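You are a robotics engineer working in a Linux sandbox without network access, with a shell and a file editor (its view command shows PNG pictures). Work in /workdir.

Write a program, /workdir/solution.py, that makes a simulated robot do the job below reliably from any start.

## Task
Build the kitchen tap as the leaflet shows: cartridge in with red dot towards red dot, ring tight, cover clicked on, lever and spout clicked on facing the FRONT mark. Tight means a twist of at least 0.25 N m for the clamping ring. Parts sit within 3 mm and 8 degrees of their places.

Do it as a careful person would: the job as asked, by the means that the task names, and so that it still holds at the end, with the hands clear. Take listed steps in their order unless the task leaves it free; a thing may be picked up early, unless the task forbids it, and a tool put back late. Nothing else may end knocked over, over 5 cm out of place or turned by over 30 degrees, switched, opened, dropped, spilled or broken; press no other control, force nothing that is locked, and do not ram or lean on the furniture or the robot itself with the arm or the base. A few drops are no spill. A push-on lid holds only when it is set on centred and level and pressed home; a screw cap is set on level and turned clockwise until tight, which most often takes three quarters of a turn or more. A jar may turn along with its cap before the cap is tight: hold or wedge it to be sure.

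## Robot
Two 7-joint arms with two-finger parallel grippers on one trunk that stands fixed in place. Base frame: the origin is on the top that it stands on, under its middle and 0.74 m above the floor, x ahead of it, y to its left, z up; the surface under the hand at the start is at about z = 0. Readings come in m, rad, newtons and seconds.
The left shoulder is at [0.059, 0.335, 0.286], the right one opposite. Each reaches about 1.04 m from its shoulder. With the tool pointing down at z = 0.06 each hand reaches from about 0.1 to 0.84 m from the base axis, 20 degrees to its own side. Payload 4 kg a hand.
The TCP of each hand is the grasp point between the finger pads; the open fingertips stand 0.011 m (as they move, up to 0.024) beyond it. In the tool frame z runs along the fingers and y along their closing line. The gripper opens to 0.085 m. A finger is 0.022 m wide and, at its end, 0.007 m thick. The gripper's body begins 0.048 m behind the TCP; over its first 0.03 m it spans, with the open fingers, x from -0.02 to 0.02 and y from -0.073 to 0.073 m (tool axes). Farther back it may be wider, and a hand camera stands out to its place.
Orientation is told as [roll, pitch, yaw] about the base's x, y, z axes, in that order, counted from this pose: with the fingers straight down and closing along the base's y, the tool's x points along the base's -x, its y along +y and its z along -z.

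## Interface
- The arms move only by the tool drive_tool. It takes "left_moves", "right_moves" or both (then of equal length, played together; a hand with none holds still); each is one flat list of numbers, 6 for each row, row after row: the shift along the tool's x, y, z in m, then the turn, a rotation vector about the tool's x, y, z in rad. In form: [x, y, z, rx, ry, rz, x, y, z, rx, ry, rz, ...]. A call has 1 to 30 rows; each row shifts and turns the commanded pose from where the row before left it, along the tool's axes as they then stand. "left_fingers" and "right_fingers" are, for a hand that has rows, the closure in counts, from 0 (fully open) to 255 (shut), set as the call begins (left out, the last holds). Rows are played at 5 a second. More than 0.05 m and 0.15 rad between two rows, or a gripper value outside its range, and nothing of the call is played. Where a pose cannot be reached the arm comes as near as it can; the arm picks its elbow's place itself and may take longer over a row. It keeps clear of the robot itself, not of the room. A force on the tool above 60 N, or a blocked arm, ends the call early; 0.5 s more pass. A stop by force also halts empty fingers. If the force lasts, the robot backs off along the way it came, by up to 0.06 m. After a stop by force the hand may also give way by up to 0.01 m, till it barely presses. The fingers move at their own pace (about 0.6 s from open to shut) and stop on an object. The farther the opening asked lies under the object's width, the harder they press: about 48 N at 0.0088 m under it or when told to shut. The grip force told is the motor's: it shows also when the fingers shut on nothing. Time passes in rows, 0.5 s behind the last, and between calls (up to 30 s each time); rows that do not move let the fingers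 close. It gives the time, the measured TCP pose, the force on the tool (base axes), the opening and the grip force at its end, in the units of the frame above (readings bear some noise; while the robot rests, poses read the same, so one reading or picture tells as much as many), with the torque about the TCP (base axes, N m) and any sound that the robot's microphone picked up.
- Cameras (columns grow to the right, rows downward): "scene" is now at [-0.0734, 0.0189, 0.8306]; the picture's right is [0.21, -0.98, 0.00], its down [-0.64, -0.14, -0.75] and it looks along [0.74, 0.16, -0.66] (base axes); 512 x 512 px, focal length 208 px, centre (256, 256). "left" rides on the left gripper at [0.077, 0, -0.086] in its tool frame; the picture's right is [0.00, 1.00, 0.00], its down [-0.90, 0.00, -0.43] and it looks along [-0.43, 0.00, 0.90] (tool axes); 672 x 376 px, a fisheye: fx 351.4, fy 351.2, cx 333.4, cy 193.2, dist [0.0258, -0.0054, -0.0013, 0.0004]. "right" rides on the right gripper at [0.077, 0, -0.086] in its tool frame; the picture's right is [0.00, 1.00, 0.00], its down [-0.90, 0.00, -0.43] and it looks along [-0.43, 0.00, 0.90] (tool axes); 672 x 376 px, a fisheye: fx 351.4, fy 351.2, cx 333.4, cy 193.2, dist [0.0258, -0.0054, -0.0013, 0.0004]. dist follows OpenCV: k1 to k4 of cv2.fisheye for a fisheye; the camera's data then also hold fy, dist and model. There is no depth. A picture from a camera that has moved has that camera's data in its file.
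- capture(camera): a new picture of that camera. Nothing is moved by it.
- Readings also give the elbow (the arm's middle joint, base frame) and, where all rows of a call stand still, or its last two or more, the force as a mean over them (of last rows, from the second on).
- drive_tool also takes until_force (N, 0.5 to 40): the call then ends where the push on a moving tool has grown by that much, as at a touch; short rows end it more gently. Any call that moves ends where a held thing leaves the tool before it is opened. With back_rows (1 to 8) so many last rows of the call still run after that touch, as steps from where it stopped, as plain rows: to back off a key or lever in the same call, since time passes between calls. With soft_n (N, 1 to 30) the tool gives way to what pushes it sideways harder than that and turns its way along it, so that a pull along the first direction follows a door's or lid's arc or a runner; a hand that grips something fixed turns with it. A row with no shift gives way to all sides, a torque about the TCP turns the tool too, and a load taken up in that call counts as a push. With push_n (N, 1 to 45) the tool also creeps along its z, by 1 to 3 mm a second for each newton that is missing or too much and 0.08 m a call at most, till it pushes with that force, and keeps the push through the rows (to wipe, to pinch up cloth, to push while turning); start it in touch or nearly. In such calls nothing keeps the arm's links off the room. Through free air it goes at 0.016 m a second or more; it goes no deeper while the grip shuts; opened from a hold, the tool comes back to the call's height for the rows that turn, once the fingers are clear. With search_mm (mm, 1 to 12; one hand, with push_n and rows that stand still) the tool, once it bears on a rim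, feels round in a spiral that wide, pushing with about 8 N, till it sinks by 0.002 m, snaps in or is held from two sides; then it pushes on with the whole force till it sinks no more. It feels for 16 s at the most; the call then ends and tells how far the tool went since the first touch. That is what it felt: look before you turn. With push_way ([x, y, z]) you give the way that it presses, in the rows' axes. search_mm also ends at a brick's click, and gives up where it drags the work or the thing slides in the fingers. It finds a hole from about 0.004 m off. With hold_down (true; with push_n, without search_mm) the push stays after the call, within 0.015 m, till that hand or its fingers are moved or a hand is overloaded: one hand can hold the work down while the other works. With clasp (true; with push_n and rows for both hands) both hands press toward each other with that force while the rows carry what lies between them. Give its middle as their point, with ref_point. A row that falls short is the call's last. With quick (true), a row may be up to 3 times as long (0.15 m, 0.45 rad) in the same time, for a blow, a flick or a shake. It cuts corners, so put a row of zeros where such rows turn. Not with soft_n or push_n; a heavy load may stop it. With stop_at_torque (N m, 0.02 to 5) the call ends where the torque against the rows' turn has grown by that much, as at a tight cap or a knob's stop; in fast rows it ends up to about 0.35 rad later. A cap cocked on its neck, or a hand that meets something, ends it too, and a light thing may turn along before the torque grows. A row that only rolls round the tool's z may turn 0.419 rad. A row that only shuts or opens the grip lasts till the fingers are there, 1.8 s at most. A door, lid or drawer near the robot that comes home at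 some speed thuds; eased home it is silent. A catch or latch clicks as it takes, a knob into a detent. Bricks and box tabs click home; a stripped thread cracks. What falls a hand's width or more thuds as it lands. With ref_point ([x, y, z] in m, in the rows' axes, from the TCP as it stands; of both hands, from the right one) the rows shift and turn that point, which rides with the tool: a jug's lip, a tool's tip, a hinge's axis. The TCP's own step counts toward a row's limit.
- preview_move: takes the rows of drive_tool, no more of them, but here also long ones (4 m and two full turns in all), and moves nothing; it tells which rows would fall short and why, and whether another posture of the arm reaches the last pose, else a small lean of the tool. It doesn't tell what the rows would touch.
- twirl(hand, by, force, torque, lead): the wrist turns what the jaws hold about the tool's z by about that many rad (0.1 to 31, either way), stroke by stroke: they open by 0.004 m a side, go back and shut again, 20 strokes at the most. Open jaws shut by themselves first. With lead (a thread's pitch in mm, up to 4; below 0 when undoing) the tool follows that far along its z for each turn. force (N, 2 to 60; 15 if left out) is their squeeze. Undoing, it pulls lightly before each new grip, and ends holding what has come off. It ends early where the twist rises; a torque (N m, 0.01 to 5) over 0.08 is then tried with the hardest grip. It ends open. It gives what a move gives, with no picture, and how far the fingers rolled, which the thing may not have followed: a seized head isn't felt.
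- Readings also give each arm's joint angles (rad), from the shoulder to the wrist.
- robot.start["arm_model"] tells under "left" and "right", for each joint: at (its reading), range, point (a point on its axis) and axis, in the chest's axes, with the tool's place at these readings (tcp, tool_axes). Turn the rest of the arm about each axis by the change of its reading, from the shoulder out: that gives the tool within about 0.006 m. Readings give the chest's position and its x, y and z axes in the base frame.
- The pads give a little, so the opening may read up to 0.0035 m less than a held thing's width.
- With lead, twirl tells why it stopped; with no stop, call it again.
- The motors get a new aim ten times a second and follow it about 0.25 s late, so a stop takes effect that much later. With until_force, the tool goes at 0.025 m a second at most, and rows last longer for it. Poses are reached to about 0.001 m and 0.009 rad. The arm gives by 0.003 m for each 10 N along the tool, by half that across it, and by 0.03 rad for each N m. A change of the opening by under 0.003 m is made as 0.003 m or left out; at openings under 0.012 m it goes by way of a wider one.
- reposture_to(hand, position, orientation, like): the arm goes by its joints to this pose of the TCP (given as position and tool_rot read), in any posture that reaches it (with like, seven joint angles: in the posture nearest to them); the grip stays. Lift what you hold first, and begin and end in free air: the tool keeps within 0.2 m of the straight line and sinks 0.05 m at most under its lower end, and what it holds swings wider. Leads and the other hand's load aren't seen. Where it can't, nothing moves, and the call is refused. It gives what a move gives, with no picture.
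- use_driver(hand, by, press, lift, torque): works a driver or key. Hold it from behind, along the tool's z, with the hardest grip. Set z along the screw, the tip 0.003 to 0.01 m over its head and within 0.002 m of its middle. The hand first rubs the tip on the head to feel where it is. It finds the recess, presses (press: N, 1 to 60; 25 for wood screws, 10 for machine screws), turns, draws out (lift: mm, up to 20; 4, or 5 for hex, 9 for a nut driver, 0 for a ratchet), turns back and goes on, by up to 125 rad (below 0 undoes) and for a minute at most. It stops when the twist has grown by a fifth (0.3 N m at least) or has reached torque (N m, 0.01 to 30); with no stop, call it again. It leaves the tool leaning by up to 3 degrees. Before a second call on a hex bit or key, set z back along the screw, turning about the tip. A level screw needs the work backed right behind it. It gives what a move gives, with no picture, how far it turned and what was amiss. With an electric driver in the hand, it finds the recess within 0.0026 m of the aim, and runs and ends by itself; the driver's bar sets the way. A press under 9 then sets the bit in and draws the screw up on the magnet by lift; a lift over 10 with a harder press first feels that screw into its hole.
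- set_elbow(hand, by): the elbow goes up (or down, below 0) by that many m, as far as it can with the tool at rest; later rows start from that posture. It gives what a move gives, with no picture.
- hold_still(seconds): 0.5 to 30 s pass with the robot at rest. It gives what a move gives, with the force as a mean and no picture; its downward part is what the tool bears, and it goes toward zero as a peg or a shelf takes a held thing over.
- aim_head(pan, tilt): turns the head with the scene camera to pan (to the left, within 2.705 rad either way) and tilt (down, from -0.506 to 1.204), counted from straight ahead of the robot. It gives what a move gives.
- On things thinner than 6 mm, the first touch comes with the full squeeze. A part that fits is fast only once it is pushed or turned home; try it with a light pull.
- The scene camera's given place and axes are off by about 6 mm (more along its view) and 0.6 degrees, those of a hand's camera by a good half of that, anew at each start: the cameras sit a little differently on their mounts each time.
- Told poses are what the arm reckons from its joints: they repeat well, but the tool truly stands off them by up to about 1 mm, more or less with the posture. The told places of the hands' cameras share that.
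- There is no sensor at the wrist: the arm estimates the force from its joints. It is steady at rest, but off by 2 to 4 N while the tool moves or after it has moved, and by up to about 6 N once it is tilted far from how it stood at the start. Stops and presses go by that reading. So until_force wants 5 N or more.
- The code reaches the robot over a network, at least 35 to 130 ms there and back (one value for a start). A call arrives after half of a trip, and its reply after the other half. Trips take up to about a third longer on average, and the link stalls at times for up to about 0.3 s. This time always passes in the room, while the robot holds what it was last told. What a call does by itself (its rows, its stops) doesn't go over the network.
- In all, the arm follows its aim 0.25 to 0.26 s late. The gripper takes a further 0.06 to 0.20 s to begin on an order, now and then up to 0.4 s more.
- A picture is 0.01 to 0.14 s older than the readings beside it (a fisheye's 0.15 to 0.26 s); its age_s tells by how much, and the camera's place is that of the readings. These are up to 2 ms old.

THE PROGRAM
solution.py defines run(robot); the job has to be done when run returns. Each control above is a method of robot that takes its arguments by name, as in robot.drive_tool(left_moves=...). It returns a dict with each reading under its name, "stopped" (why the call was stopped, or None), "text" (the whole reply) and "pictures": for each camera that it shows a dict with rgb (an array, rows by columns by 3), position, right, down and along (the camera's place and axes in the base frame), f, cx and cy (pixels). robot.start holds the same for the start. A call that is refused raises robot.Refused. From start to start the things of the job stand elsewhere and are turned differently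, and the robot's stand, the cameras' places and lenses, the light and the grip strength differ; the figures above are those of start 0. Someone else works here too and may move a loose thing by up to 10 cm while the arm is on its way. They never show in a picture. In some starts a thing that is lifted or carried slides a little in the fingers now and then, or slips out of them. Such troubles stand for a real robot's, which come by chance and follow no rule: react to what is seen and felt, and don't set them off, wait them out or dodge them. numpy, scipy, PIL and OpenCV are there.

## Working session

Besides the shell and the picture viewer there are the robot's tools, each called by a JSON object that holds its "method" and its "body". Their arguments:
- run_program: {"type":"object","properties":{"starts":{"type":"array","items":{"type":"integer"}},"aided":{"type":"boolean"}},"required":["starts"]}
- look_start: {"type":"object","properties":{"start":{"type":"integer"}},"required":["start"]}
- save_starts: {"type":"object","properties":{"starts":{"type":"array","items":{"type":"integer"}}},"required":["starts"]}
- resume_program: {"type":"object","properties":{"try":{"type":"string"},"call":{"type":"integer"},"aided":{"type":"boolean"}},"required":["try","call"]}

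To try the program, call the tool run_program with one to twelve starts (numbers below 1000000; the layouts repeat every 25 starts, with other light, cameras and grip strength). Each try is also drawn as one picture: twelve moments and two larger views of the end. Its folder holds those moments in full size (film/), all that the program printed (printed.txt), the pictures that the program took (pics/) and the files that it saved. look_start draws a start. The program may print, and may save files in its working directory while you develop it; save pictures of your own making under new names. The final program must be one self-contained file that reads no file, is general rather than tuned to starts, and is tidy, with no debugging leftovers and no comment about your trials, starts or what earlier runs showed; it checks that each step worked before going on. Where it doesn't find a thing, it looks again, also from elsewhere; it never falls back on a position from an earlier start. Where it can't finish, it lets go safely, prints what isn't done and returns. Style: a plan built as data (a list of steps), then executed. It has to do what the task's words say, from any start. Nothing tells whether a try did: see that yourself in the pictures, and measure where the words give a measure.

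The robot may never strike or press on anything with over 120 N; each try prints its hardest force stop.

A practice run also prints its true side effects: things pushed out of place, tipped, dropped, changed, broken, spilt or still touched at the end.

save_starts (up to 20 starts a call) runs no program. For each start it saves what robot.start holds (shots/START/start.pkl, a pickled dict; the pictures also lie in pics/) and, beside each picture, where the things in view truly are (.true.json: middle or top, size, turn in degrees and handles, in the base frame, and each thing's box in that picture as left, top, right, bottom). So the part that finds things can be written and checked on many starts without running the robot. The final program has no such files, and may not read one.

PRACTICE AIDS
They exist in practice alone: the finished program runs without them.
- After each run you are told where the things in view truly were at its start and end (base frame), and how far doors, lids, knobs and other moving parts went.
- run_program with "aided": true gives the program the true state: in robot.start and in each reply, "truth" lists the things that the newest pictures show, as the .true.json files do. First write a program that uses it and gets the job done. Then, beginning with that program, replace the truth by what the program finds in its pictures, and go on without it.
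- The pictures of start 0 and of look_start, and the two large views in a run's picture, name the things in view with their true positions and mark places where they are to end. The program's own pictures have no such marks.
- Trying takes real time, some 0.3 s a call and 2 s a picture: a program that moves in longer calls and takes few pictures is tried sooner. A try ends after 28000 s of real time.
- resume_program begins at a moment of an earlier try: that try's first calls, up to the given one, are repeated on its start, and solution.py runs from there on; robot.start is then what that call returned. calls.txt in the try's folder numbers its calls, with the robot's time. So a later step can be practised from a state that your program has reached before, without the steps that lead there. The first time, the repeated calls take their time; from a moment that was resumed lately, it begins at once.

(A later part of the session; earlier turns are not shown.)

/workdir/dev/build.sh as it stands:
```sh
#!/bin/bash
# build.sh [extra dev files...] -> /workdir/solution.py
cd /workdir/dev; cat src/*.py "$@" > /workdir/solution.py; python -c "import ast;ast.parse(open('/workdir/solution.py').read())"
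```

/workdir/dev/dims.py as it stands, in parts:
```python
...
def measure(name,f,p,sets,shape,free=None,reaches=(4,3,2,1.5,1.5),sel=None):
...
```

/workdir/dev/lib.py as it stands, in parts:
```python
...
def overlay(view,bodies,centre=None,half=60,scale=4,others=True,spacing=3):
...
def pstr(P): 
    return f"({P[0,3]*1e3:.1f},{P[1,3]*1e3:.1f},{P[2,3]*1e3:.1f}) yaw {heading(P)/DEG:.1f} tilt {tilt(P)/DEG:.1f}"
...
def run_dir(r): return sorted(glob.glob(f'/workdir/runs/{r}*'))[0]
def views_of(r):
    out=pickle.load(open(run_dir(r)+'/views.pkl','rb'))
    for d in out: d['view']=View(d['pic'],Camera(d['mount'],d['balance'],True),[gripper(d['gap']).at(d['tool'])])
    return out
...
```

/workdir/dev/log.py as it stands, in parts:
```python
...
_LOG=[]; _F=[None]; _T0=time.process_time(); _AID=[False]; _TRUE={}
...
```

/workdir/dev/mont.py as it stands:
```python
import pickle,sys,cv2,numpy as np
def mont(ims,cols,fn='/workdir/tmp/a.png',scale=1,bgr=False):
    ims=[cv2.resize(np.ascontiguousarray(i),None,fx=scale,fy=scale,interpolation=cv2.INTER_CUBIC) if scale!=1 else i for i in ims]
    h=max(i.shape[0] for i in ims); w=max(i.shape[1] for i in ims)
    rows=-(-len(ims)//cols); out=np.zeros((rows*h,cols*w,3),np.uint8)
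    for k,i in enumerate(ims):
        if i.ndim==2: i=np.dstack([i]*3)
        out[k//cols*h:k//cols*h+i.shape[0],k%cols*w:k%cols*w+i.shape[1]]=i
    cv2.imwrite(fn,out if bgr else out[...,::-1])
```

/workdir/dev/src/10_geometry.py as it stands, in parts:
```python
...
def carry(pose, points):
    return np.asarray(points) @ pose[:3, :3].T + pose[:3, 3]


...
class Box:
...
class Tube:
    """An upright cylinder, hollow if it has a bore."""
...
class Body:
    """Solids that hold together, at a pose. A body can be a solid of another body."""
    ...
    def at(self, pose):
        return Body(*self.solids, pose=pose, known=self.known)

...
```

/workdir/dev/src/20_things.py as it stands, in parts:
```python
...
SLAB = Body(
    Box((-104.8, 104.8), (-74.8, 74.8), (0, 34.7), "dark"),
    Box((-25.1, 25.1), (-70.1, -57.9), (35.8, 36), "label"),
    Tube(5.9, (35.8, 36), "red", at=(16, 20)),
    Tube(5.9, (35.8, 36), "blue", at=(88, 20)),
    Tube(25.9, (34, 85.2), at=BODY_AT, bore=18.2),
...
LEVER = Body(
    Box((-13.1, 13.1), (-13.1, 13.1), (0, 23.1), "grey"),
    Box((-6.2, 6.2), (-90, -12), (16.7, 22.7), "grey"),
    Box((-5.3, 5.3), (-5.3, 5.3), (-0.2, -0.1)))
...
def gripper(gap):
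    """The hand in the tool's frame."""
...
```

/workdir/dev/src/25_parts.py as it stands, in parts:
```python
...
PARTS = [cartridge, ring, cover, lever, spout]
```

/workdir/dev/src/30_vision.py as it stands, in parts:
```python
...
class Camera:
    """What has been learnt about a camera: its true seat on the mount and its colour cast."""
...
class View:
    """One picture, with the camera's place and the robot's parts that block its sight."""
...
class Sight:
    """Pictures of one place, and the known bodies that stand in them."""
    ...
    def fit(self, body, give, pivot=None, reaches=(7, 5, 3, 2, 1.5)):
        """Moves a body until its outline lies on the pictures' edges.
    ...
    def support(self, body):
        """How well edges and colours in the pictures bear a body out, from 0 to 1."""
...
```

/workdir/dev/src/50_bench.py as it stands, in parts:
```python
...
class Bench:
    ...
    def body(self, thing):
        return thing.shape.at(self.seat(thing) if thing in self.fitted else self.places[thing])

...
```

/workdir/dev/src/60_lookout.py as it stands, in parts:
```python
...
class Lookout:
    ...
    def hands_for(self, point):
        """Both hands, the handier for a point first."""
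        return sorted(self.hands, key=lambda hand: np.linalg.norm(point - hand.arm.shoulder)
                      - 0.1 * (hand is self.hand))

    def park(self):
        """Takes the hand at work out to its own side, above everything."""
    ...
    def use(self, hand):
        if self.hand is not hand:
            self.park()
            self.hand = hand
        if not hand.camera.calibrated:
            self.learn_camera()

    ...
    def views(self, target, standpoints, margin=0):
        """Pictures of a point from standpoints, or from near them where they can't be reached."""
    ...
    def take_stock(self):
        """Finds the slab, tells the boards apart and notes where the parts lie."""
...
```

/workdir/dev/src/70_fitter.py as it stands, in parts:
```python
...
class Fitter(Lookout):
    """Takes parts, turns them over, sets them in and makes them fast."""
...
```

View /workdir/tmp/a.png

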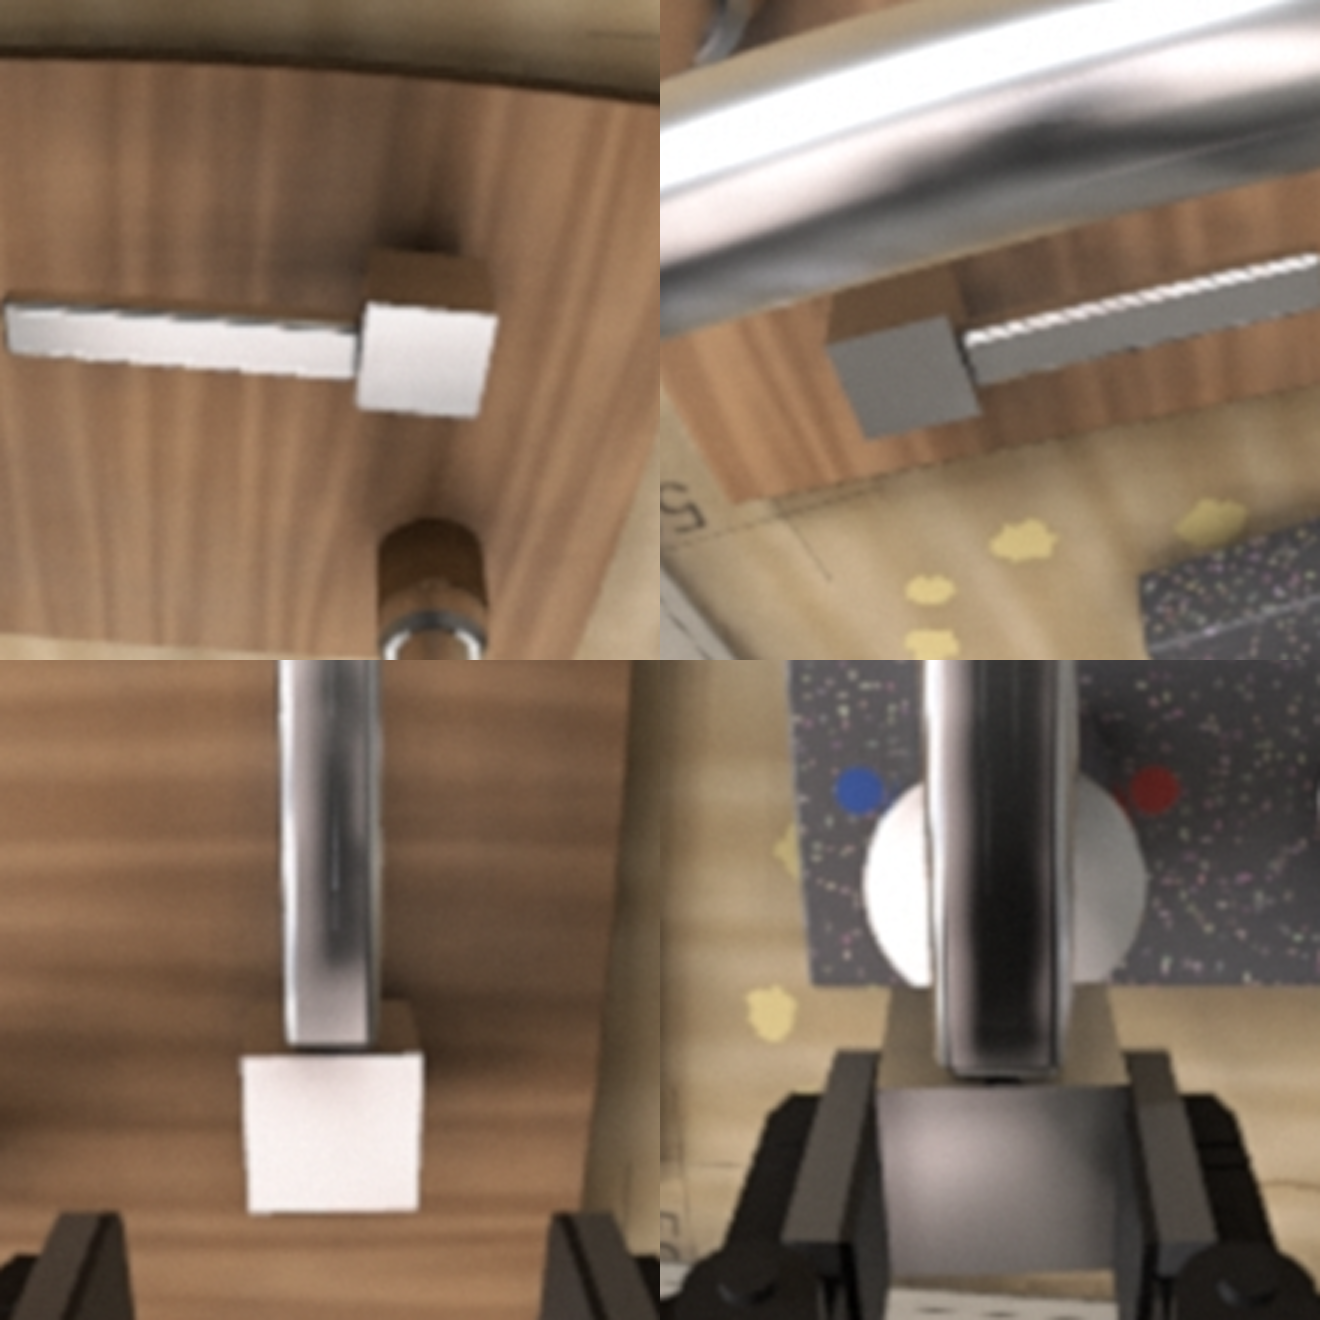

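```bash
cd /workdir; cat dev/dims.py; cat dev/collect1.py; ls runs/ ; cat > tmp/v1.py <<'E'
exec(open('/workdir/dev/lib.py').read())
V=views_of('019')
for i,d in enumerate(V[:56]): print(i,d['call'],d['by'],d['side'],d['load'] and d['load'][0])
ims=[]
for i in (22,34,44,32):
    d=V[i]; v=d['view']
    P=d['tool']@d['load'][1] if d['load'] else d['places']['clamping ring']
    ims.append(overlay(v,[],carry(P,(0,0,.015 if i!=22 else .045)),95,3.6))
mont(ims,2)
E
python tmp/v1.py
```

```text
exec(open('/workdir/dev/lib.py').read())
def circle(p):
    a=around(60); return np.c_[p[0]+p[3]*np.cos(a),p[1]+p[3]*np.sin(a),p[2]+0*a,-np.sin(a),np.cos(a),0*a]*np.r_[MM,MM,MM,1,1,1]
def rect(p):  # x0,x1,y0,y1,z
    t=np.linspace(.05,.95,25); L=[]
    for x in p[:2]: L.append(np.c_[x+0*t,p[2]+(p[3]-p[2])*t,p[4]+0*t,0*t,0*t+1,0*t])
    for y in p[2:4]: L.append(np.c_[p[0]+(p[1]-p[0])*t,y+0*t,p[4]+0*t,0*t+1,0*t,0*t])
    return np.vstack(L)*np.r_[MM,MM,MM,1,1,1]
def measure(name,f,p,sets,shape,free=None,reaches=(4,3,2,1.5,1.5),sel=None):
    p=np.array(p,float); free=list(range(len(p))) if free is None else free; p0=p.copy()
    for reach in reaches:
        J=[];O=[];W=[]
        for vs,P in sets:
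            B=shape.at(P); L=B.lines(f(p))
            for v in vs:
                k=v.sees(L[:,:3]+unit(v.eye-L[:,:3])*.003,[B])
                if sel is not None: k&=sel(f(p))
                if k.sum()<3: continue
                ac,of,cl=v.trace(L[k],reach); u=v.project(L[k,:3])
                J.append(np.array([((v.project(B.lines(f(p+np.eye(len(p))[i]*.01))[k,:3])-u)*ac).sum(1)/.01 for i in free]).T); O.append(of); W.append(cl)
        J,O,W=np.vstack(J),np.hstack(O),np.hstack(W); d=np.zeros(len(free))
        for _ in range(8):
            w=W/(1+((O-J@d)/(.35*reach))**2); d=np.linalg.solve(J.T*w@J+np.eye(len(free))*1,J.T*w@O)
        p[free]+=d
    print(name.ljust(14),p0,'->',p,'clear %.2f'%W.mean(),'mad %.2f px'%np.median(np.abs(O-J@d)[W>.5]),len(O)); return p


import pickle
def truth_pose(x):
    c=np.array(x['centre']); return shift(c[:2],0)@turn(Z,x['yaw']*DEG)
def vantage(hand,target,distance,lean,azimuth):
    out=turn(Z,azimuth)[:3,0]*np.sin(lean)+Z*np.cos(lean)
    right=turn(Z,azimuth)[:3,1]*-1
    cam=frame(target+out*distance,np.c_[right,np.cross(-out,right),-out])@turn(X,-6*DEG)
    return cam@inverse(hand.lens)
def run(robot):
    L=Link(robot); H={s:Hand(L,s) for s in('left','right')}; shots=[]
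    T={x['name']:x for x in robot.start['truth']}
    def go(h,pose,obs):
        o=H['left' if h.side=='right' else 'right']
        r=next(h.routes([pose],obs+[TRUNK]+o.bodies()),None)
        if r is None: return False
        for p,j in r:
            try: st=h.reposture(p,j)
            except Setback as e: print('refused',str(e)[:200]); return False
            if st or np.abs(h.joints-j).max()>.15: print('stop',st,j.round(2),h.joints)
        return True
    def park(h,obs): return go(h,shift(.36,h.arm.outward*.48,.42)@turn(Z,-np.pi/2*h.arm.outward)@TOOL_DOWN,obs)
    low=[Body(Box((150,1400),(-1000,1000),(-50,300)))]
    for h in H.values(): h.slide(shift(0,0,.42-h.pose[2,3])@h.pose,0.04)
    for h in H.values(): print('park',park(h,low),L.readings['t'])
    L.call('aim_head',pan=0,tilt=.85); H['left'].settle()
    r=robot.capture(camera='scene'); shots.append(dict(tag='scene',cam='scene',pic=r['pictures']['scene'],truth=r['truth'],read={k:v for k,v in L.readings.items() if k!='pictures'}))
    T.update({x['name']:x for x in r['truth']})
    obs=[TABLE,SLAB.at(truth_pose(T['tap slab'])),Body(Box((-220,220),(-110,110),(0,275))).at(truth_pose(T['tap leaflet']))]
    obs+=[Body(Box((-20,20),(-80,80),(0,160))).at(truth_pose(T['tap spout']))]
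    def views(h,tag,target,specs):
        az0=np.arctan2(*(target-h.arm.shoulder)[1::-1])
        for dist,lean,az,off in specs:
            for d in (0,15,-15,30,-30,50,-50):
                if go(h,vantage(h,target+np.r_[off,0],dist,lean*DEG,az0+(az+d)*DEG),obs):
                    h.settle(); r=robot.capture(camera=h.side); shots.append(dict(tag=tag,cam=h.side,pic=r['pictures'][h.side],truth=r['truth'],tool=h.pose,gap=h.gap)); break
            else: print('no view',h.side,tag,az)
    c=lambda n,z:np.r_[T[n]['centre'][:2],z]
    for side,board,parts in(('right','valve parts board',('tap cartridge','clamping ring','tap cover')),('left','spout parts board',('tap lever',))):
        h=H[side]
        views(h,'slab',c('tap slab',.036),[(.27,15,-130,(.03,0)),(.23,40,-75,(0,.04)),(.2,20,-20,(-.03,0)),(.24,42,30,(0,-.04)),(.2,22,80,(.02,.02)),(.25,35,130,(0,0))])
        views(h,board,c(board,.02),[(.34,18,110,(0,0)),(.34,18,0,(0,0)),(.34,18,-110,(0,0))])
        views(h,parts[0],c(parts[0],.025),[(.2,30,-100,(0,0)),(.2,30,0,(0,0)),(.2,30,100,(0,0))])
        print('park',park(h,obs),L.readings['t'])
    pickle.dump(shots,open('shots.pkl','wb'))
003_start6
004_start1
005_start16
007_start1
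008_start41
009_start41
010_start16
010_start41
011_start41
012_start41
013_start41
014_start66
015_start116
015_start66
015_start91
016_start16
017_start25
017_start28
017_start31
017_start32
017_start35
017_start48
018_start41
019_start41
0 10 learn_camera/views left None
1 13 learn_camera/views left None
2 16 learn_camera/views left None
3 19 learn_camera/views left None
4 22 learn_camera/views left None
5 25 learn_camera/views left None
6 29 survey/views left None
7 32 survey/views left None
8 35 survey/views left None
9 39 learn_camera/views right None
10 42 learn_camera/views right None
11 45 learn_camera/views right None
12 48 learn_camera/views right None
13 51 learn_camera/views right None
14 54 learn_camera/views right None
15 57 survey/views right None
16 60 survey/views right None
17 63 survey/views right None
18 66 examine/views right None
19 69 examine/views right None
20 73 g/take right None
21 89 g/aim right cartridge
22 100 g/aim right cartridge
23 121 examine/views right None
24 124 examine/views right None
25 127 examine/views right None
26 130 examine/views right None
27 134 g/take right None
28 155 examine/views right None
29 158 examine/views right None
30 161 examine/views right None
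31 164 examine/views right None
32 168 g/take right None
33 184 g/aim right clamping ring
34 195 g/aim right clamping ring
35 222 examine/views right None
36 225 examine/views right None
37 229 g/take right None
38 257 examine/views right None
39 260 examine/views right None
40 263 examine/views right None
41 266 examine/views right None
42 270 g/take right None
43 286 g/aim right cover
44 297 g/aim right cover
45 321 examine/views right None
46 324 examine/views right None
47 328 examine/views left None
48 333 examine/views left None
49 339 g/take left None
50 353 g/aim left lever
51 364 g/aim left lever
52 392 examine/views left None
53 395 examine/views left None
54 398 survey/views left None
55 401 survey/views left None
```

View /workdir/tmp/a.png

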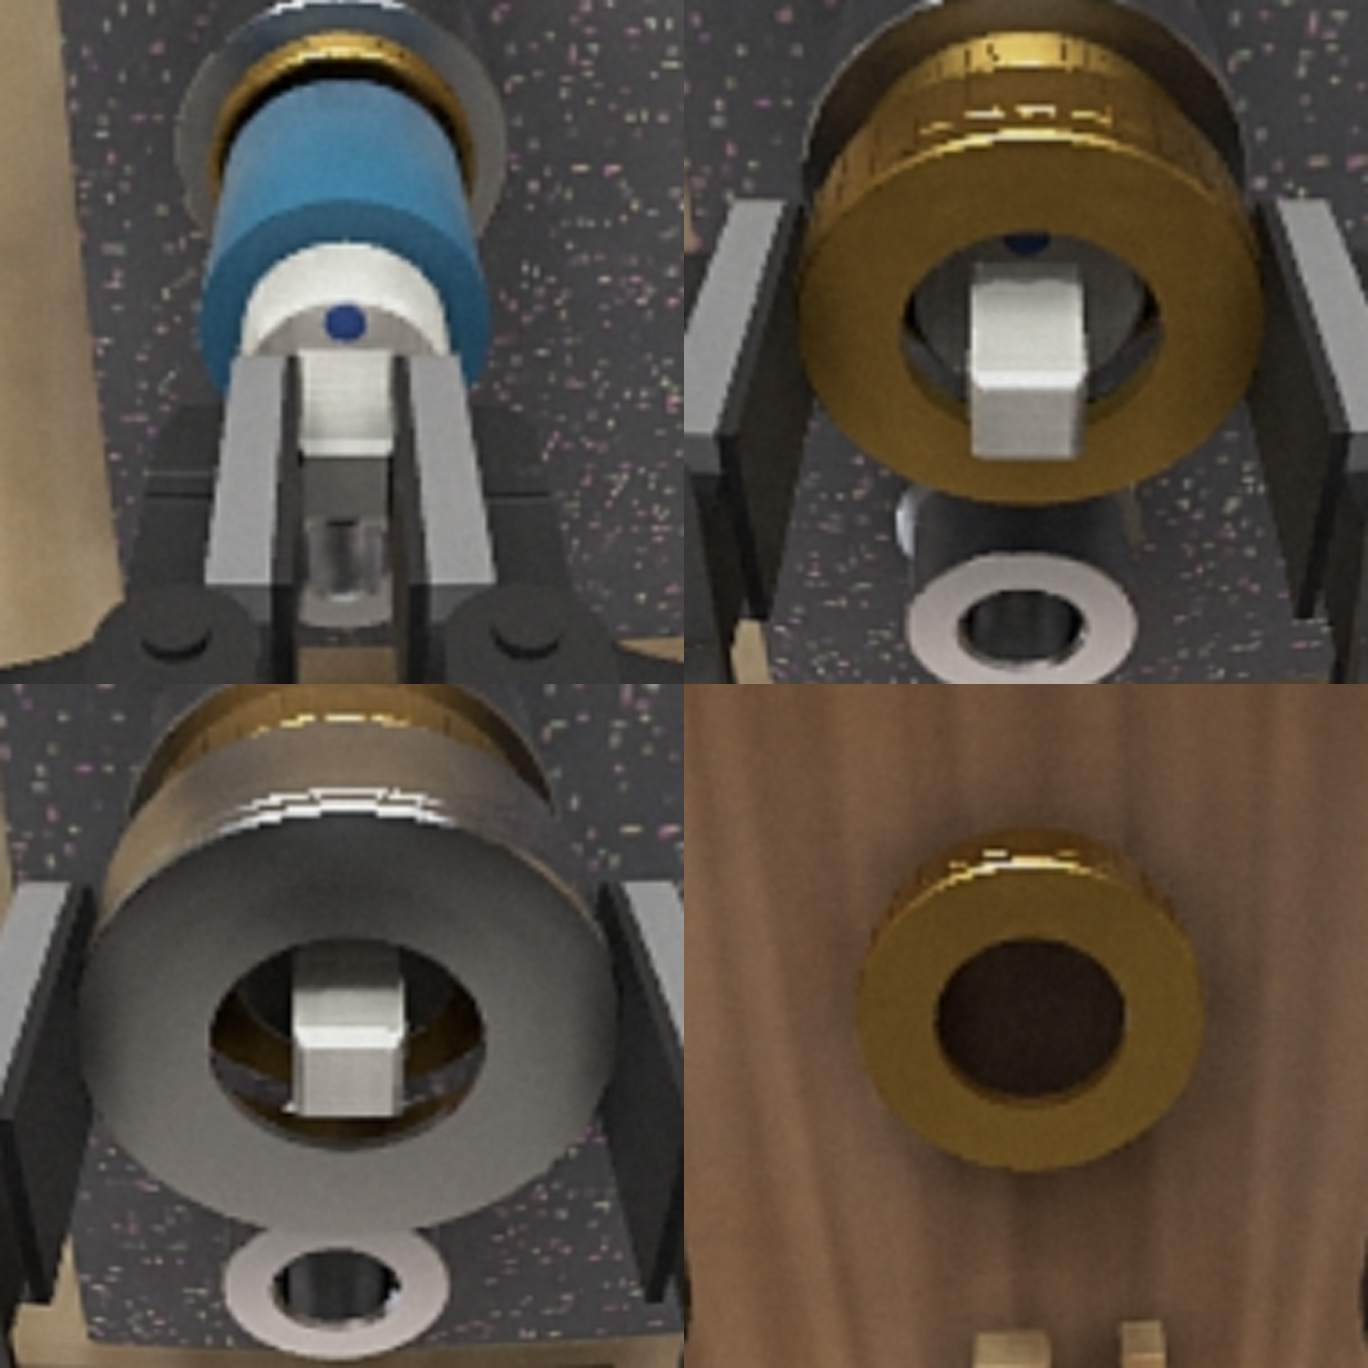

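```bash
cd /workdir; cat > dev/collect2.py <<'E'

def run(robot):
    f=Fitter(robot); f.take_stock(); b=f.bench
    ring8=lambda d,lean:[(d,lean+8*(-1)**k,a,0,0) for k,a in enumerate(range(-135,136,39))]
    def shoot(tag,target,specs):
        _LOG.append(('view',dict(tag=tag)))
        try: f.views(target,specs)
        except Setback as e: print(tag,e)
    for part in PARTS:
        m=b.body(part).middle; f.use(f.hands_for(m)[0])
        shoot(part.name,m,ring8(.26 if part is spout else .16 if part in(lever,cartridge) else .14,42))
    shoot('body',carry(b.places[slab],(.052,.02,.07)),ring8(.15,40))
    shoot('socket',carry(b.places[slab],(-.048,.02,.055)),ring8(.15,36))
    f.park()
E
dev/build.sh collect2.py log.py
```

```text
(no output)
```

{"method": "run_program", "body": {"starts": [26,27], "aided": true}}

```text
start 26: the program ran to its end; ended at 444 s after 233 calls; force stops 0; side effects: none; picture: runs/020_start26/film.png
truly, at the start (base frame, m): tap slab middle [0.462, 0.017, 0.047], turned -58.0 degrees; tap cartridge middle [0.277, -0.245, 0.052], turned 41.0 degrees; clamping ring middle [0.34, -0.19, 0.016], turned 41.0 degrees; tap cover middle [0.237, -0.162, 0.018], turned -54.0 degrees; tap lever middle [0.582, 0.171, 0.029], turned 42.0 degrees; tap spout middle [0.656, 0.223, 0.08], turned 42.0 degrees; tap leaflet middle [0.339, 0.255, 0.133], turned 43.0 degrees; valve parts board middle [0.272, -0.176, 0.009], turned 41.0 degrees; spout parts board middle [0.626, 0.189, 0.018], turned 42.0 degrees
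truly, at the end (base frame, m): tap slab middle [0.462, 0.017, 0.047], turned -58.0 degrees; tap cartridge middle [0.277, -0.245, 0.052], turned 41.0 degrees; clamping ring middle [0.34, -0.19, 0.016], turned 41.0 degrees; tap cover middle [0.237, -0.162, 0.018], turned -54.0 degrees; tap lever middle [0.582, 0.171, 0.029], turned 42.0 degrees; tap spout middle [0.656, 0.223, 0.08], turned 42.0 degrees; tap leaflet middle [0.339, 0.255, 0.133], turned 43.0 degrees
[444s c233] cpu 48s

start 27: the program crashed; ended at 104 s after 43 calls; force stops 0; side effects: none; picture: runs/020_start27/film.png
truly, at the start (base frame, m): tap slab middle [0.492, -0.009, 0.047], turned 36.0 degrees; tap cartridge middle [0.277, -0.248, 0.052], turned 41.0 degrees; clamping ring middle [0.34, -0.193, 0.016], turned 41.0 degrees; tap cover middle [0.254, -0.143, 0.018], turned 61.0 degrees; tap lever middle [0.615, 0.189, 0.029], turned 50.0 degrees; tap spout middle [0.681, 0.251, 0.08], turned 50.0 degrees; tap leaflet middle [0.315, 0.225, 0.133], turned 44.0 degrees; spout parts board middle [0.656, 0.213, 0.018], turned 50.0 degrees; valve parts board middle [0.272, -0.179, 0.009], turned 41.0 degrees
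truly, at the end (base frame, m): tap slab middle [0.492, -0.009, 0.047], turned 36.0 degrees; tap cartridge middle [0.277, -0.248, 0.052], turned 41.0 degrees; clamping ring middle [0.34, -0.193, 0.016], turned 41.0 degrees; tap cover middle [0.254, -0.143, 0.018], turned 61.0 degrees; tap lever middle [0.615, 0.189, 0.029], turned 50.0 degrees; tap spout middle [0.681, 0.251, 0.08], turned 50.0 degrees; tap leaflet middle [0.315, 0.225, 0.133], turned 44.0 degrees; spout parts board middle [0.656, 0.213, 0.018], turned 50.0 degrees; valve parts board middle [0.272, -0.179, 0.009], turned 41.0 degrees
[104s c43] cpu 10s
Traceback (most recent call last):
  File "solution.py", line 1970, in run
    try: _run(robot)
         ~~~~^^^^^^^
  File "solution.py", line 1907, in run
    f=Fitter(robot); f.take_stock(); b=f.bench
                     ~~~~~~~~~~~~^^
  File "solution.py", line 1454, in take_stock
    views = self.survey(pose[:3, 3])
  File "solution.py", line 1469, in survey
    self.use(self.hands_for(centre)[0])
    ~~~~~~~~^^^^^^^^^^^^^^^^^^^^^^^^^^^
  File "solution.py", line 1385, in use
    self.learn_camera()
    ~~~~~~~~~~~~~~~~~^^
  File "solution.py", line 1933, in g
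    r=f(self,*a,**k)
  File "solution.py", line 1422, in learn_camera
    raise Setback(f"the {self.hand.side} camera could not be calibrated")
<run_path>.Setback: the left camera could not be calibrated
```

```bash
cd /workdir; cat runs/020_start27/log.txt; cat > tmp/v1.py <<'E'
exec(open('/workdir/dev/lib.py').read())
V=views_of('020_start27')
ims=[]
for d in V[:6]:
    ims.append(overlay(d['view'],[SLAB.at(d['places']['slab'])],None,scale=1))
mont(ims,2)
print(V[0]['truth']['tap slab'])
E
python tmp/v1.py
```

```text
[27s c7] cand leaflet 1.9s 0.53 (307.6,215.4,-0.6) y44.3 t0.9 0.39 (342.4,249.0,-0.4) y44.3 t0.9
[27s c7] cand slab 1.0s 0.33 (486.1,-17.9,-0.5) y36.6 t0.0 0.33 (485.7,-18.0,-0.1) y36.6 t0.0
[27s c7] cand board 0.5s 0.51 (267.8,-188.1,0.1) y41.8 t0.1 0.49 (642.0,202.5,0.0) y50.7 t0.0
[64s c25] cand slab 2.4s
[104s c43] cand slab 2.3s
{'name': 'tap slab', 'centre': [0.492, -0.009, 0.047], 'size': [0.21, 0.15, 0.094], 'yaw': 36.0, 'tilt': 0, 'foot_top_z': [0.0, 0.094]}
```

View /workdir/tmp/a.png

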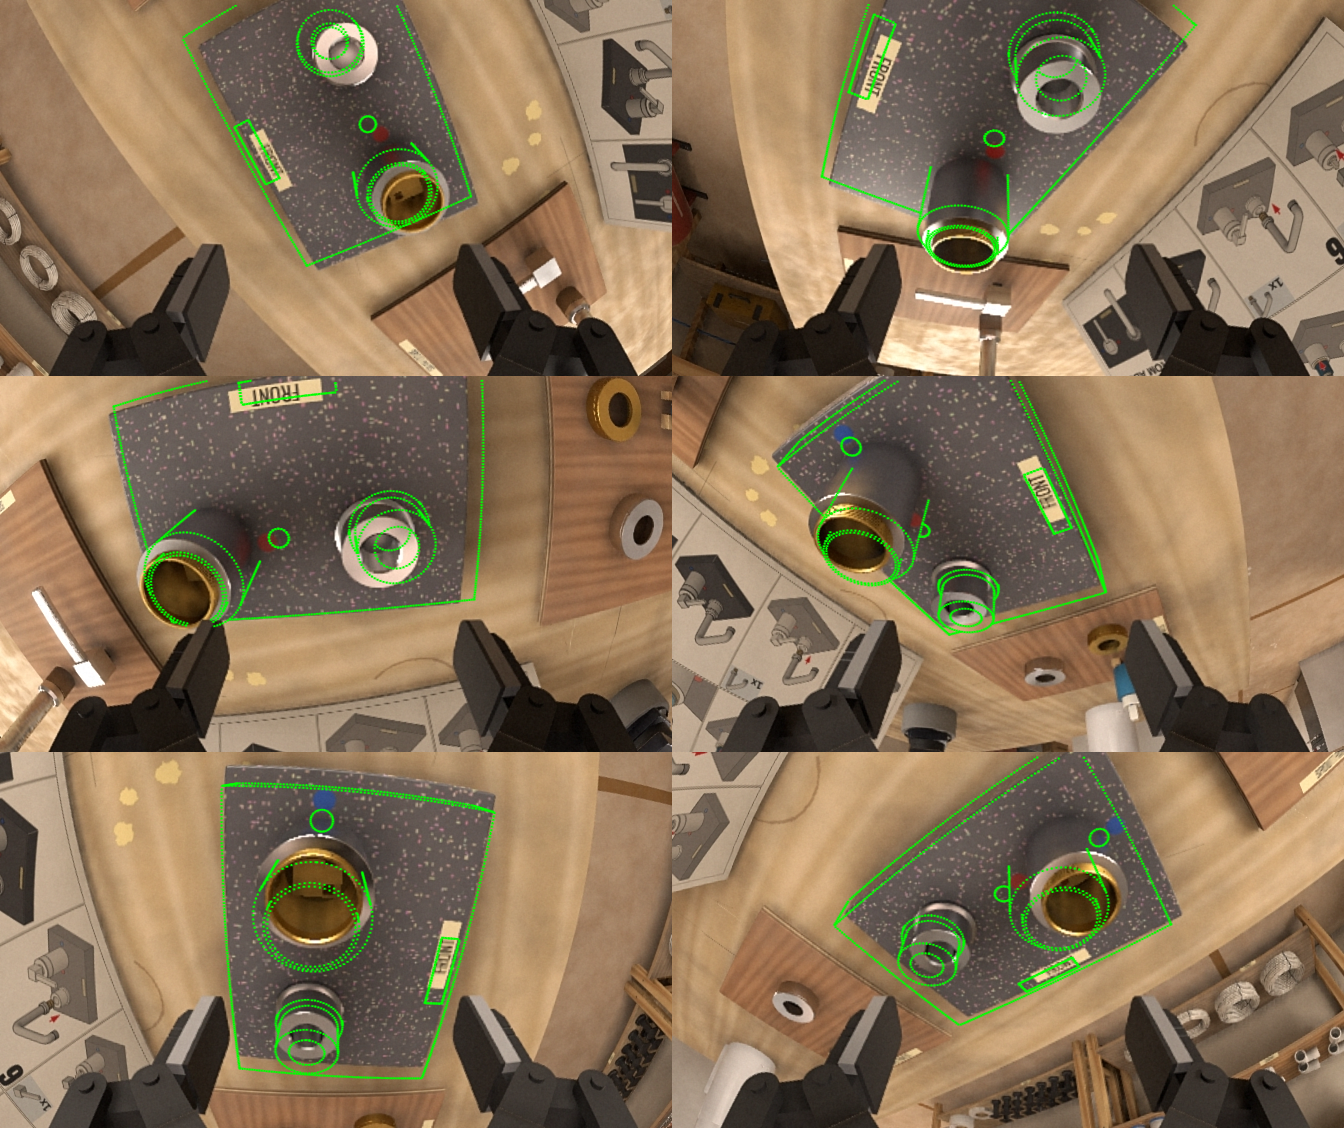

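```bash
cd /workdir; cat >> dev/lib.py <<'E'
def tagged(r):
    out={}; tag='stock'
    for d in pickle.load(open(run_dir(r)+'/views.pkl','rb')):
        if 'tag' in d: tag=d['tag']; continue
        d['view']=View(d['pic'],Camera(d['mount'],d['balance'],True),[gripper(d['gap']).at(d['tool'])]); out.setdefault(tag,[]).append(d)
    return out
E
cat runs/020_start26/log.txt; cat > tmp/v1.py <<'E'
exec(open('/workdir/dev/lib.py').read())
T=tagged('020_start26')
print({k:len(v) for k,v in T.items()})
ims=[]
for tag,z in(('cartridge',.035),('clamping ring',.007),('cover',.009),('lever',.012)):
    for d in T[tag][::2]:
        ims.append(overlay(d['view'],[],carry(d['places'][tag],(0,0,z)),{'cartridge':85,'lever':55}.get(tag,70),{'cartridge':2.1,'lever':3.25}.get(tag,2.55)))
mont(ims,4)
E
python tmp/v1.py
```

```text
[27s c7] cand leaflet 1.8s 0.64 (332.0,264.1,-0.5) y43.9 t0.8 0.59 (331.5,264.4,-0.3) y43.8 t0.4
[27s c7] cand slab 1.0s 0.35 (461.6,24.7,-0.0) y-57.9 t0.0
[27s c7] cand board 0.5s 0.50 (270.7,-170.7,0.3) y41.4 t0.1 0.46 (622.6,200.7,0.3) y43.0 t0.1
[66s c25] cand slab 2.4s 0.29 (463.4,17.2,-0.9) y-58.3 t0.6
[66s c25] camera left [0.6 1.9 3.1 0.1 0.1 0.2] slab (462.3,18.5,-0.1) y-58.5 t0.0
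[91s c35] cand board 2.3s 0.47 (626.2,191.1,-0.8) y41.8 t0.5
[133s c54] cand slab 2.4s 0.42 (461.6,18.5,-0.5) y-58.5 t0.5
[133s c54] camera right [2.4 -0.7 1.7 -0.1 -0.2 0.2] slab (461.5,17.2,-1.1) y-58.4 t0.2
[158s c64] cand board 2.3s 0.58 (272.2,-176.0,-1.1) y40.8 t0.2 0.27 (222.3,-118.3,-3.1) y-139.2 t0.2
[158s c64] cand cartridge 4.1s 0.47 (275.8,-245.5,17.0) y41.1 t0.6
[158s c64] cand clamping ring 3.0s 0.70 (339.9,-189.9,7.8) y0.0 t1.0
[158s c64] cand cover 3.2s 0.63 (236.0,-161.7,8.0) y-0.0 t1.5
[158s c64] cand lever 7.5s 0.35 (555.3,202.1,18.1) y42.2 t1.8 0.27 (472.5,265.4,20.6) y-39.3 t88.6
[158s c64] cand spout 5.8s 0.46 (611.9,273.7,8.5) y41.7 t3.1
{'stock': 18, 'cartridge': 7, 'clamping ring': 7, 'cover': 7, 'lever': 6, 'spout': 7, 'body': 7, 'socket': 7}
```

View /workdir/tmp/a.png

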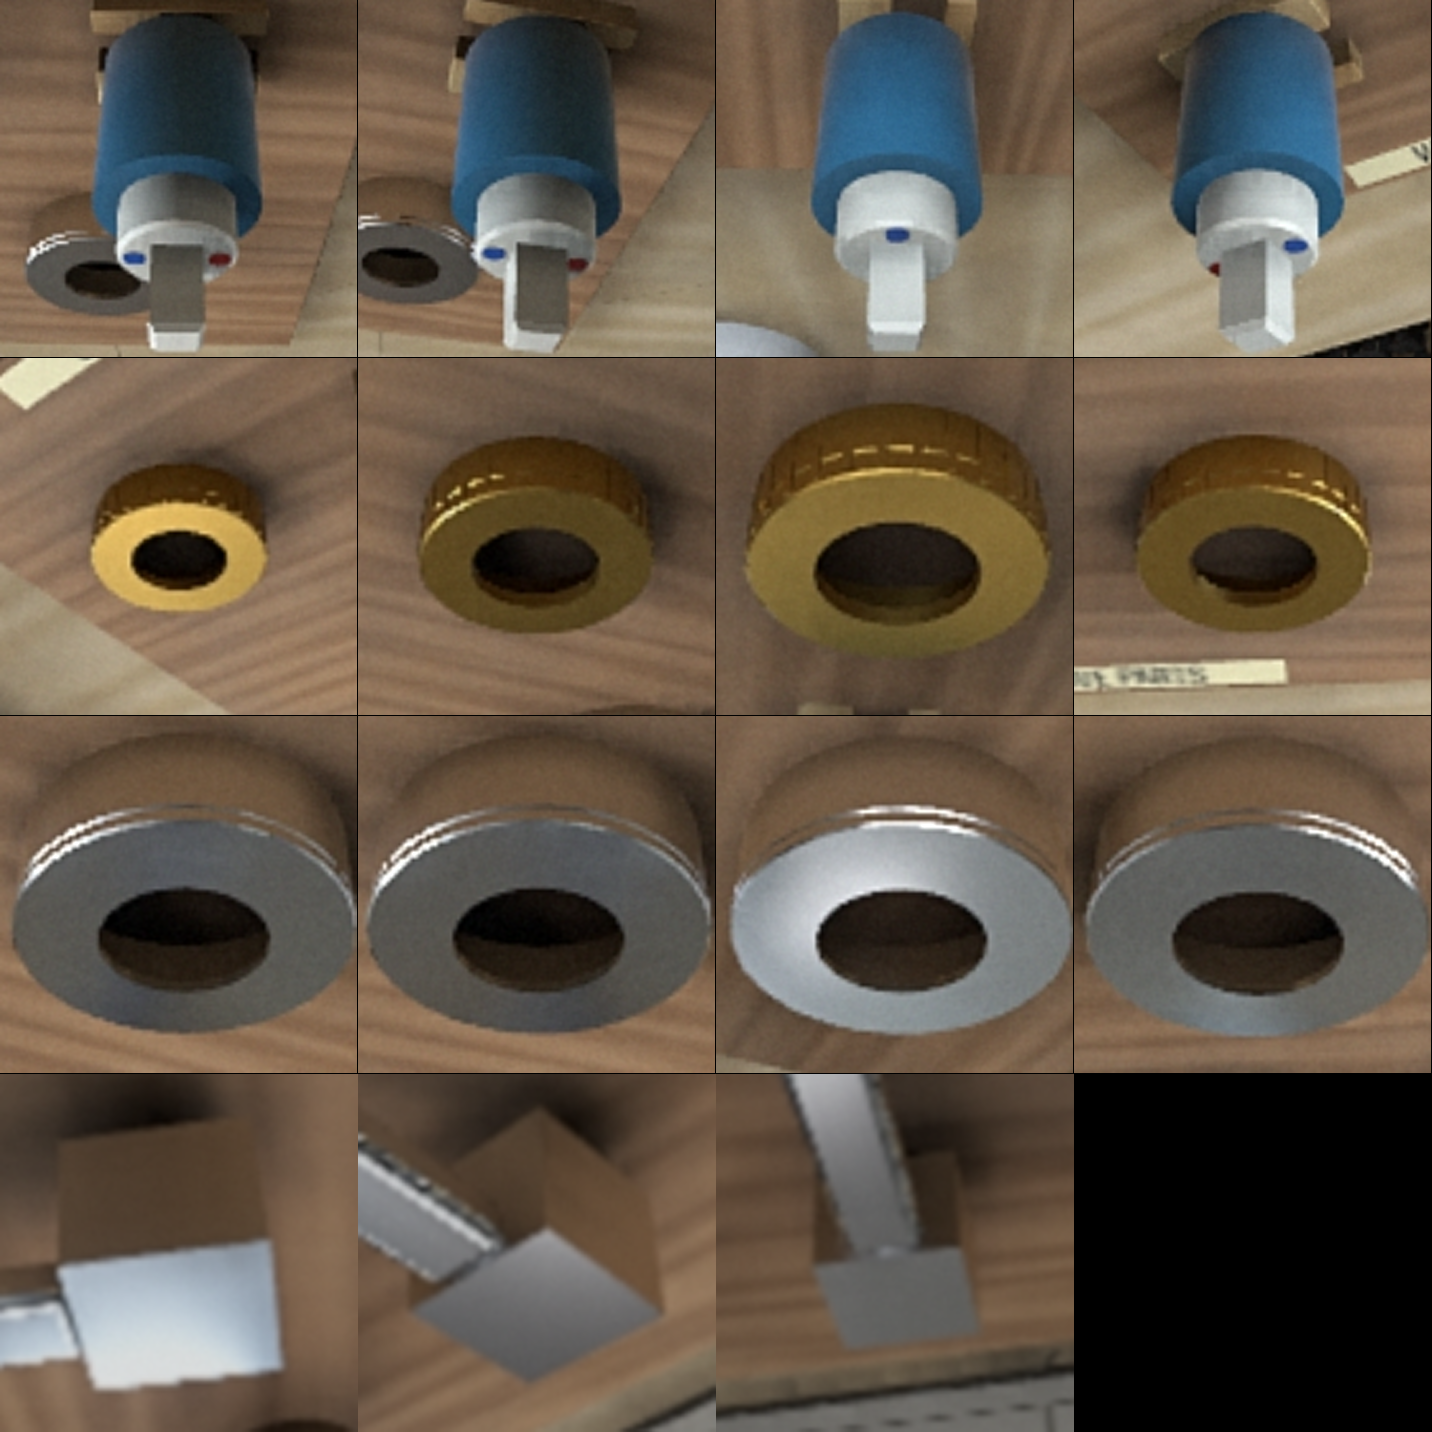

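```bash
cd /workdir; cat > tmp/v2.py <<'E'
exec(open('/workdir/dev/dims.py').read())
T=tagged('020_start26')
def sets(tag,thing):
    vs=[d['view'] for d in T[tag]]; b=Sight(vs).fit(thing.shape.at(T[tag][0]['places'][thing.name]),(2,2,2,1,1,2))
    print(tag,pstr(b.pose),Sight(vs).support(b)); return [(vs,b.pose)]
S=sets('cartridge',cartridge)
for n,f,p in [('blue bottom',circle,(0,0,1,17.5)),('blue top',circle,(0,0,41.7,17.5)),('collar foot',circle,(0,0,41.7,11.9)),('collar top',circle,(0,0,53.7,11.9)),('red',circle,(-8.35,0,53.9,2.15)),('blue',circle,(8.35,0,53.9,2.15)),('stem foot',rect,(-4.8,4.8,-4.8,4.8,53.7)),('stem top',rect,(-4.2,4.2,-4.2,4.2,72)),('stem top',rect,(-5,5,-5,5,71))]:
    measure(n,f,p,S,Body(Tube(17.5,(1,41.7)),Tube(11.9,(41,53.7)),Box((-4.8,4.8),(-4.8,4.8),(53,71))),reaches=(2,1.5,1.5,1.5))
S=sets('clamping ring',ring)
for n,f,p in [('bottom',circle,(0,0,0,22.85)),('top',circle,(0,0,14,22.3)),('hole',circle,(0,0,14,12.5)),('hole low',circle,(0,0,11,12.5))]:
    measure(n,f,p,S,Body(Tube(22.5, (0, 13.7), bore=20), Tube(21, (11, 13.7), bore=12.5)),reaches=(2,1.5,1.5,1.5))
S=sets('cover',cover)
for n,f,p in [('bottom',circle,(0,0,0,25.85)),('top',circle,(0,0,18,25.2)),('hole',circle,(0,0,18,12.5)),('hole low',circle,(0,0,16,12.5)),('in',circle,(0,0,0,23.5))]:
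    measure(n,f,p,S,Body(Tube(25.5, (0, 17.7), bore=23.5), Tube(24, (16.5, 17.7), bore=12.5)),reaches=(2,1.5,1.5,1.5))
S=sets('lever',lever)
for n,f,p in [('hub top',rect,(-13,13,-13,13,23)),('hub bot',rect,(-13,13,-13,13,0)),('handle top',rect,(-5.8,5.8,-89,-14,23)),('handle mid',rect,(-7,7,-90,-13,21.8)),('handle low',rect,(-7,7,-90,-13,17))]:
    measure(n,f,p,S,LEVER,reaches=(2,1.5,1.5,1.5))
S=sets('body',slab)+sets('socket',slab)
for n,f,p in [('body top',circle,(52,20,85.2,25.9)),('neck foot',circle,(52,20,85.2,19.7)),('neck top',circle,(52,20,93.5,19.7)),('bore',circle,(52,20,93.5,18.2)),('body foot',circle,(52,20,36,25.9)),('sock top',circle,(-48,20,65.6,19.85)),('sock bore',circle,(-48,20,65.6,11.3)),('flange',circle,(-48,20,39.8,23)),('flange',circle,(-48,20,36,23)),('sock foot',circle,(-48,20,41.9,19.85)),('red',circle,(16,20,36,5.9)),('blue',circle,(88,20,36,5.9)),('label',rect,(-25.1,25.1,-70.1,-57.9,36)),('slab',rect,(-104.8,104.8,-74.8,74.8,34.7))]:
    measure(n,f,p,S,SLAB,reaches=(2,1.5,1.5,1.5))
ims=[]
for tag,c,h in(('body',(.052,.02,.07),100),('socket',(-.048,.02,.055),80)):
    for d in T[tag][::2]:
        ims.append(overlay(d['view'],[],carry(S[0][1],c),h,180/h))
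for d in T['spout'][::2]: ims.append(overlay(d['view'],[],carry(d['places']['spout'],(0,0,.03)),60,3))
for d in T['spout'][::2]: ims.append(overlay(d['view'],[],carry(d['places']['spout'],(0,-.06,.1)),180,1))
mont(ims,4)
E
python tmp/v2.py
```

```text
cartridge (276.4,-245.0,17.5) yaw 40.4 tilt 0.2 0.4806162508859352
blue bottom    [ 0.   0.   1.  17.5] -> [ 0.1   0.08  1.29 17.45] clear 0.77 mad 0.25 px 202
blue top       [ 0.   0.  41.7 17.5] -> [-0.04  0.01 41.74 17.44] clear 0.79 mad 0.30 px 308
collar foot    [ 0.   0.  41.7 11.9] -> [-0.03 -0.   41.93 12.1 ] clear 0.92 mad 0.23 px 228
collar top     [ 0.   0.  53.7 11.9] -> [-0.05  0.1  52.82 12.04] clear 0.76 mad 0.37 px 347
red            [-8.35  0.   53.9   2.15] -> [-8.47  0.   53.92  2.23] clear 0.74 mad 0.19 px 245
blue           [ 8.35  0.   53.9   2.15] -> [ 8.37  0.08 53.93  2.26] clear 0.93 mad 0.23 px 420
stem foot      [-4.8  4.8 -4.8  4.8 53.7] -> [-5.23  5.04 -5.14  5.11 53.84] clear 0.71 mad 0.33 px 433
stem top       [-4.2  4.2 -4.2  4.2 72. ] -> [-4.22  3.82 -4.07  4.06 71.76] clear 0.84 mad 0.31 px 700
stem top       [-5.  5. -5.  5. 71.] -> [-5.29  5.11 -5.03  5.04 70.29] clear 0.68 mad 0.44 px 700
clamping ring (340.1,-189.8,8.7) yaw 0.0 tilt 0.1 0.5938973183921419
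bottom         [ 0.    0.    0.   22.85] -> [-0.04  0.02  0.36 23.03] clear 0.83 mad 0.38 px 213
top            [ 0.   0.  14.  22.3] -> [-0.01 -0.21 13.67 22.56] clear 0.86 mad 0.39 px 420
hole           [ 0.   0.  14.  12.5] -> [ 0.05 -0.05 13.72 12.6 ] clear 0.95 mad 0.34 px 420
hole low       [ 0.   0.  11.  12.5] -> [-0.09 -0.06  9.98 12.87] clear 0.73 mad 0.33 px 197
cover (236.3,-162.2,8.6) yaw 0.0 tilt 0.4 0.4328594390883965
bottom         [ 0.    0.    0.   25.85] -> [ 0.16  0.14 -0.87 25.44] clear 0.59 mad 0.45 px 258
top            [ 0.   0.  18.  25.2] -> [-0.01  0.18 17.91 25.5 ] clear 0.88 mad 0.38 px 420
hole           [ 0.   0.  18.  12.5] -> [ 0.11  0.2  17.84 12.79] clear 0.95 mad 0.27 px 420
hole low       [ 0.   0.  16.  12.5] -> [ 0.11  0.2  17.84 12.78] clear 0.95 mad 0.27 px 420
in             [ 0.   0.   0.  23.5] -> [ 0.14  0.02  0.05 24.11] clear 0.50 mad 0.28 px 150
lever (555.8,201.7,18.4) yaw 41.8 tilt 2.5 0.37091219579366547
hub top        [-13.  13. -13.  13.  23.] -> [-13.17  13.15 -12.94  13.09  23.09] clear 0.89 mad 0.32 px 600
hub bot        [-13.  13. -13.  13.   0.] -> [-12.94  12.64 -13.06  12.56  -0.06] clear 0.63 mad 0.22 px 186
handle top     [ -5.8   5.8 -89.  -14.   23. ] -> [ -4.93   6.43 -89.79 -14.44  22.36] clear 0.77 mad 0.38 px 600
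handle mid     [ -7.    7.  -90.  -13.   21.8] -> [ -6.95   6.47 -89.86 -13.49  22.22] clear 0.72 mad 0.68 px 600
handle low     [ -7.   7. -90. -13.  17.] -> [ -6.02   5.67 -88.56 -12.88  16.02] clear 0.62 mad 0.26 px 179
body (462.4,18.5,0.2) yaw -58.5 tilt 0.0 0.5004946231398926
socket (462.0,18.4,0.1) yaw -58.6 tilt 0.1 0.5252059724807333
body top       [52.  20.  85.2 25.9] -> [51.85 19.91 85.33 25.91] clear 0.80 mad 0.56 px 494
neck foot      [52.  20.  85.2 19.7] -> [52.19 19.94 84.71 19.13] clear 0.55 mad 0.57 px 537
neck top       [52.  20.  93.5 19.7] -> [51.98 20.06 93.42 19.6 ] clear 0.76 mad 0.58 px 666
bore           [52.  20.  93.5 18.2] -> [51.74 20.26 93.02 17.91] clear 0.86 mad 0.55 px 671
body foot      [52.  20.  36.  25.9] -> [51.85 20.06 36.06 25.73] clear 0.45 mad 0.34 px 286
sock top       [-48.    20.    65.6   19.85] -> [-47.87  20.06  65.66  19.86] clear 0.85 mad 0.42 px 840
sock bore      [-48.   20.   65.6  11.3] -> [-47.75  19.92  66.09  11.26] clear 0.79 mad 0.38 px 840
flange         [-48.   20.   39.8  23. ] -> [-47.94  19.96  39.79  22.92] clear 0.80 mad 0.43 px 484
flange         [-48.  20.  36.  23.] -> [-47.76  19.87  36.25  23.03] clear 0.64 mad 0.38 px 363
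sock foot      [-48.    20.    41.9   19.85] -> [-47.77  19.8   42.3   19.66] clear 0.83 mad 0.32 px 367
red            [16.  20.  36.   5.9] -> [15.99 19.88 36.18  5.88] clear 0.86 mad 0.32 px 600
blue           [88.  20.  36.   5.9] -> [87.76 19.9  36.29  5.91] clear 0.80 mad 0.27 px 368
label          [-25.1  25.1 -70.1 -57.9  36. ] -> [-25.2   25.03 -70.09 -57.68  35.94] clear 0.93 mad 0.18 px 887
slab           [-104.8  104.8  -74.8   74.8   34.7] -> [-104.55  104.64  -74.65   74.56   34.79] clear 0.83 mad 0.33 px 916
```

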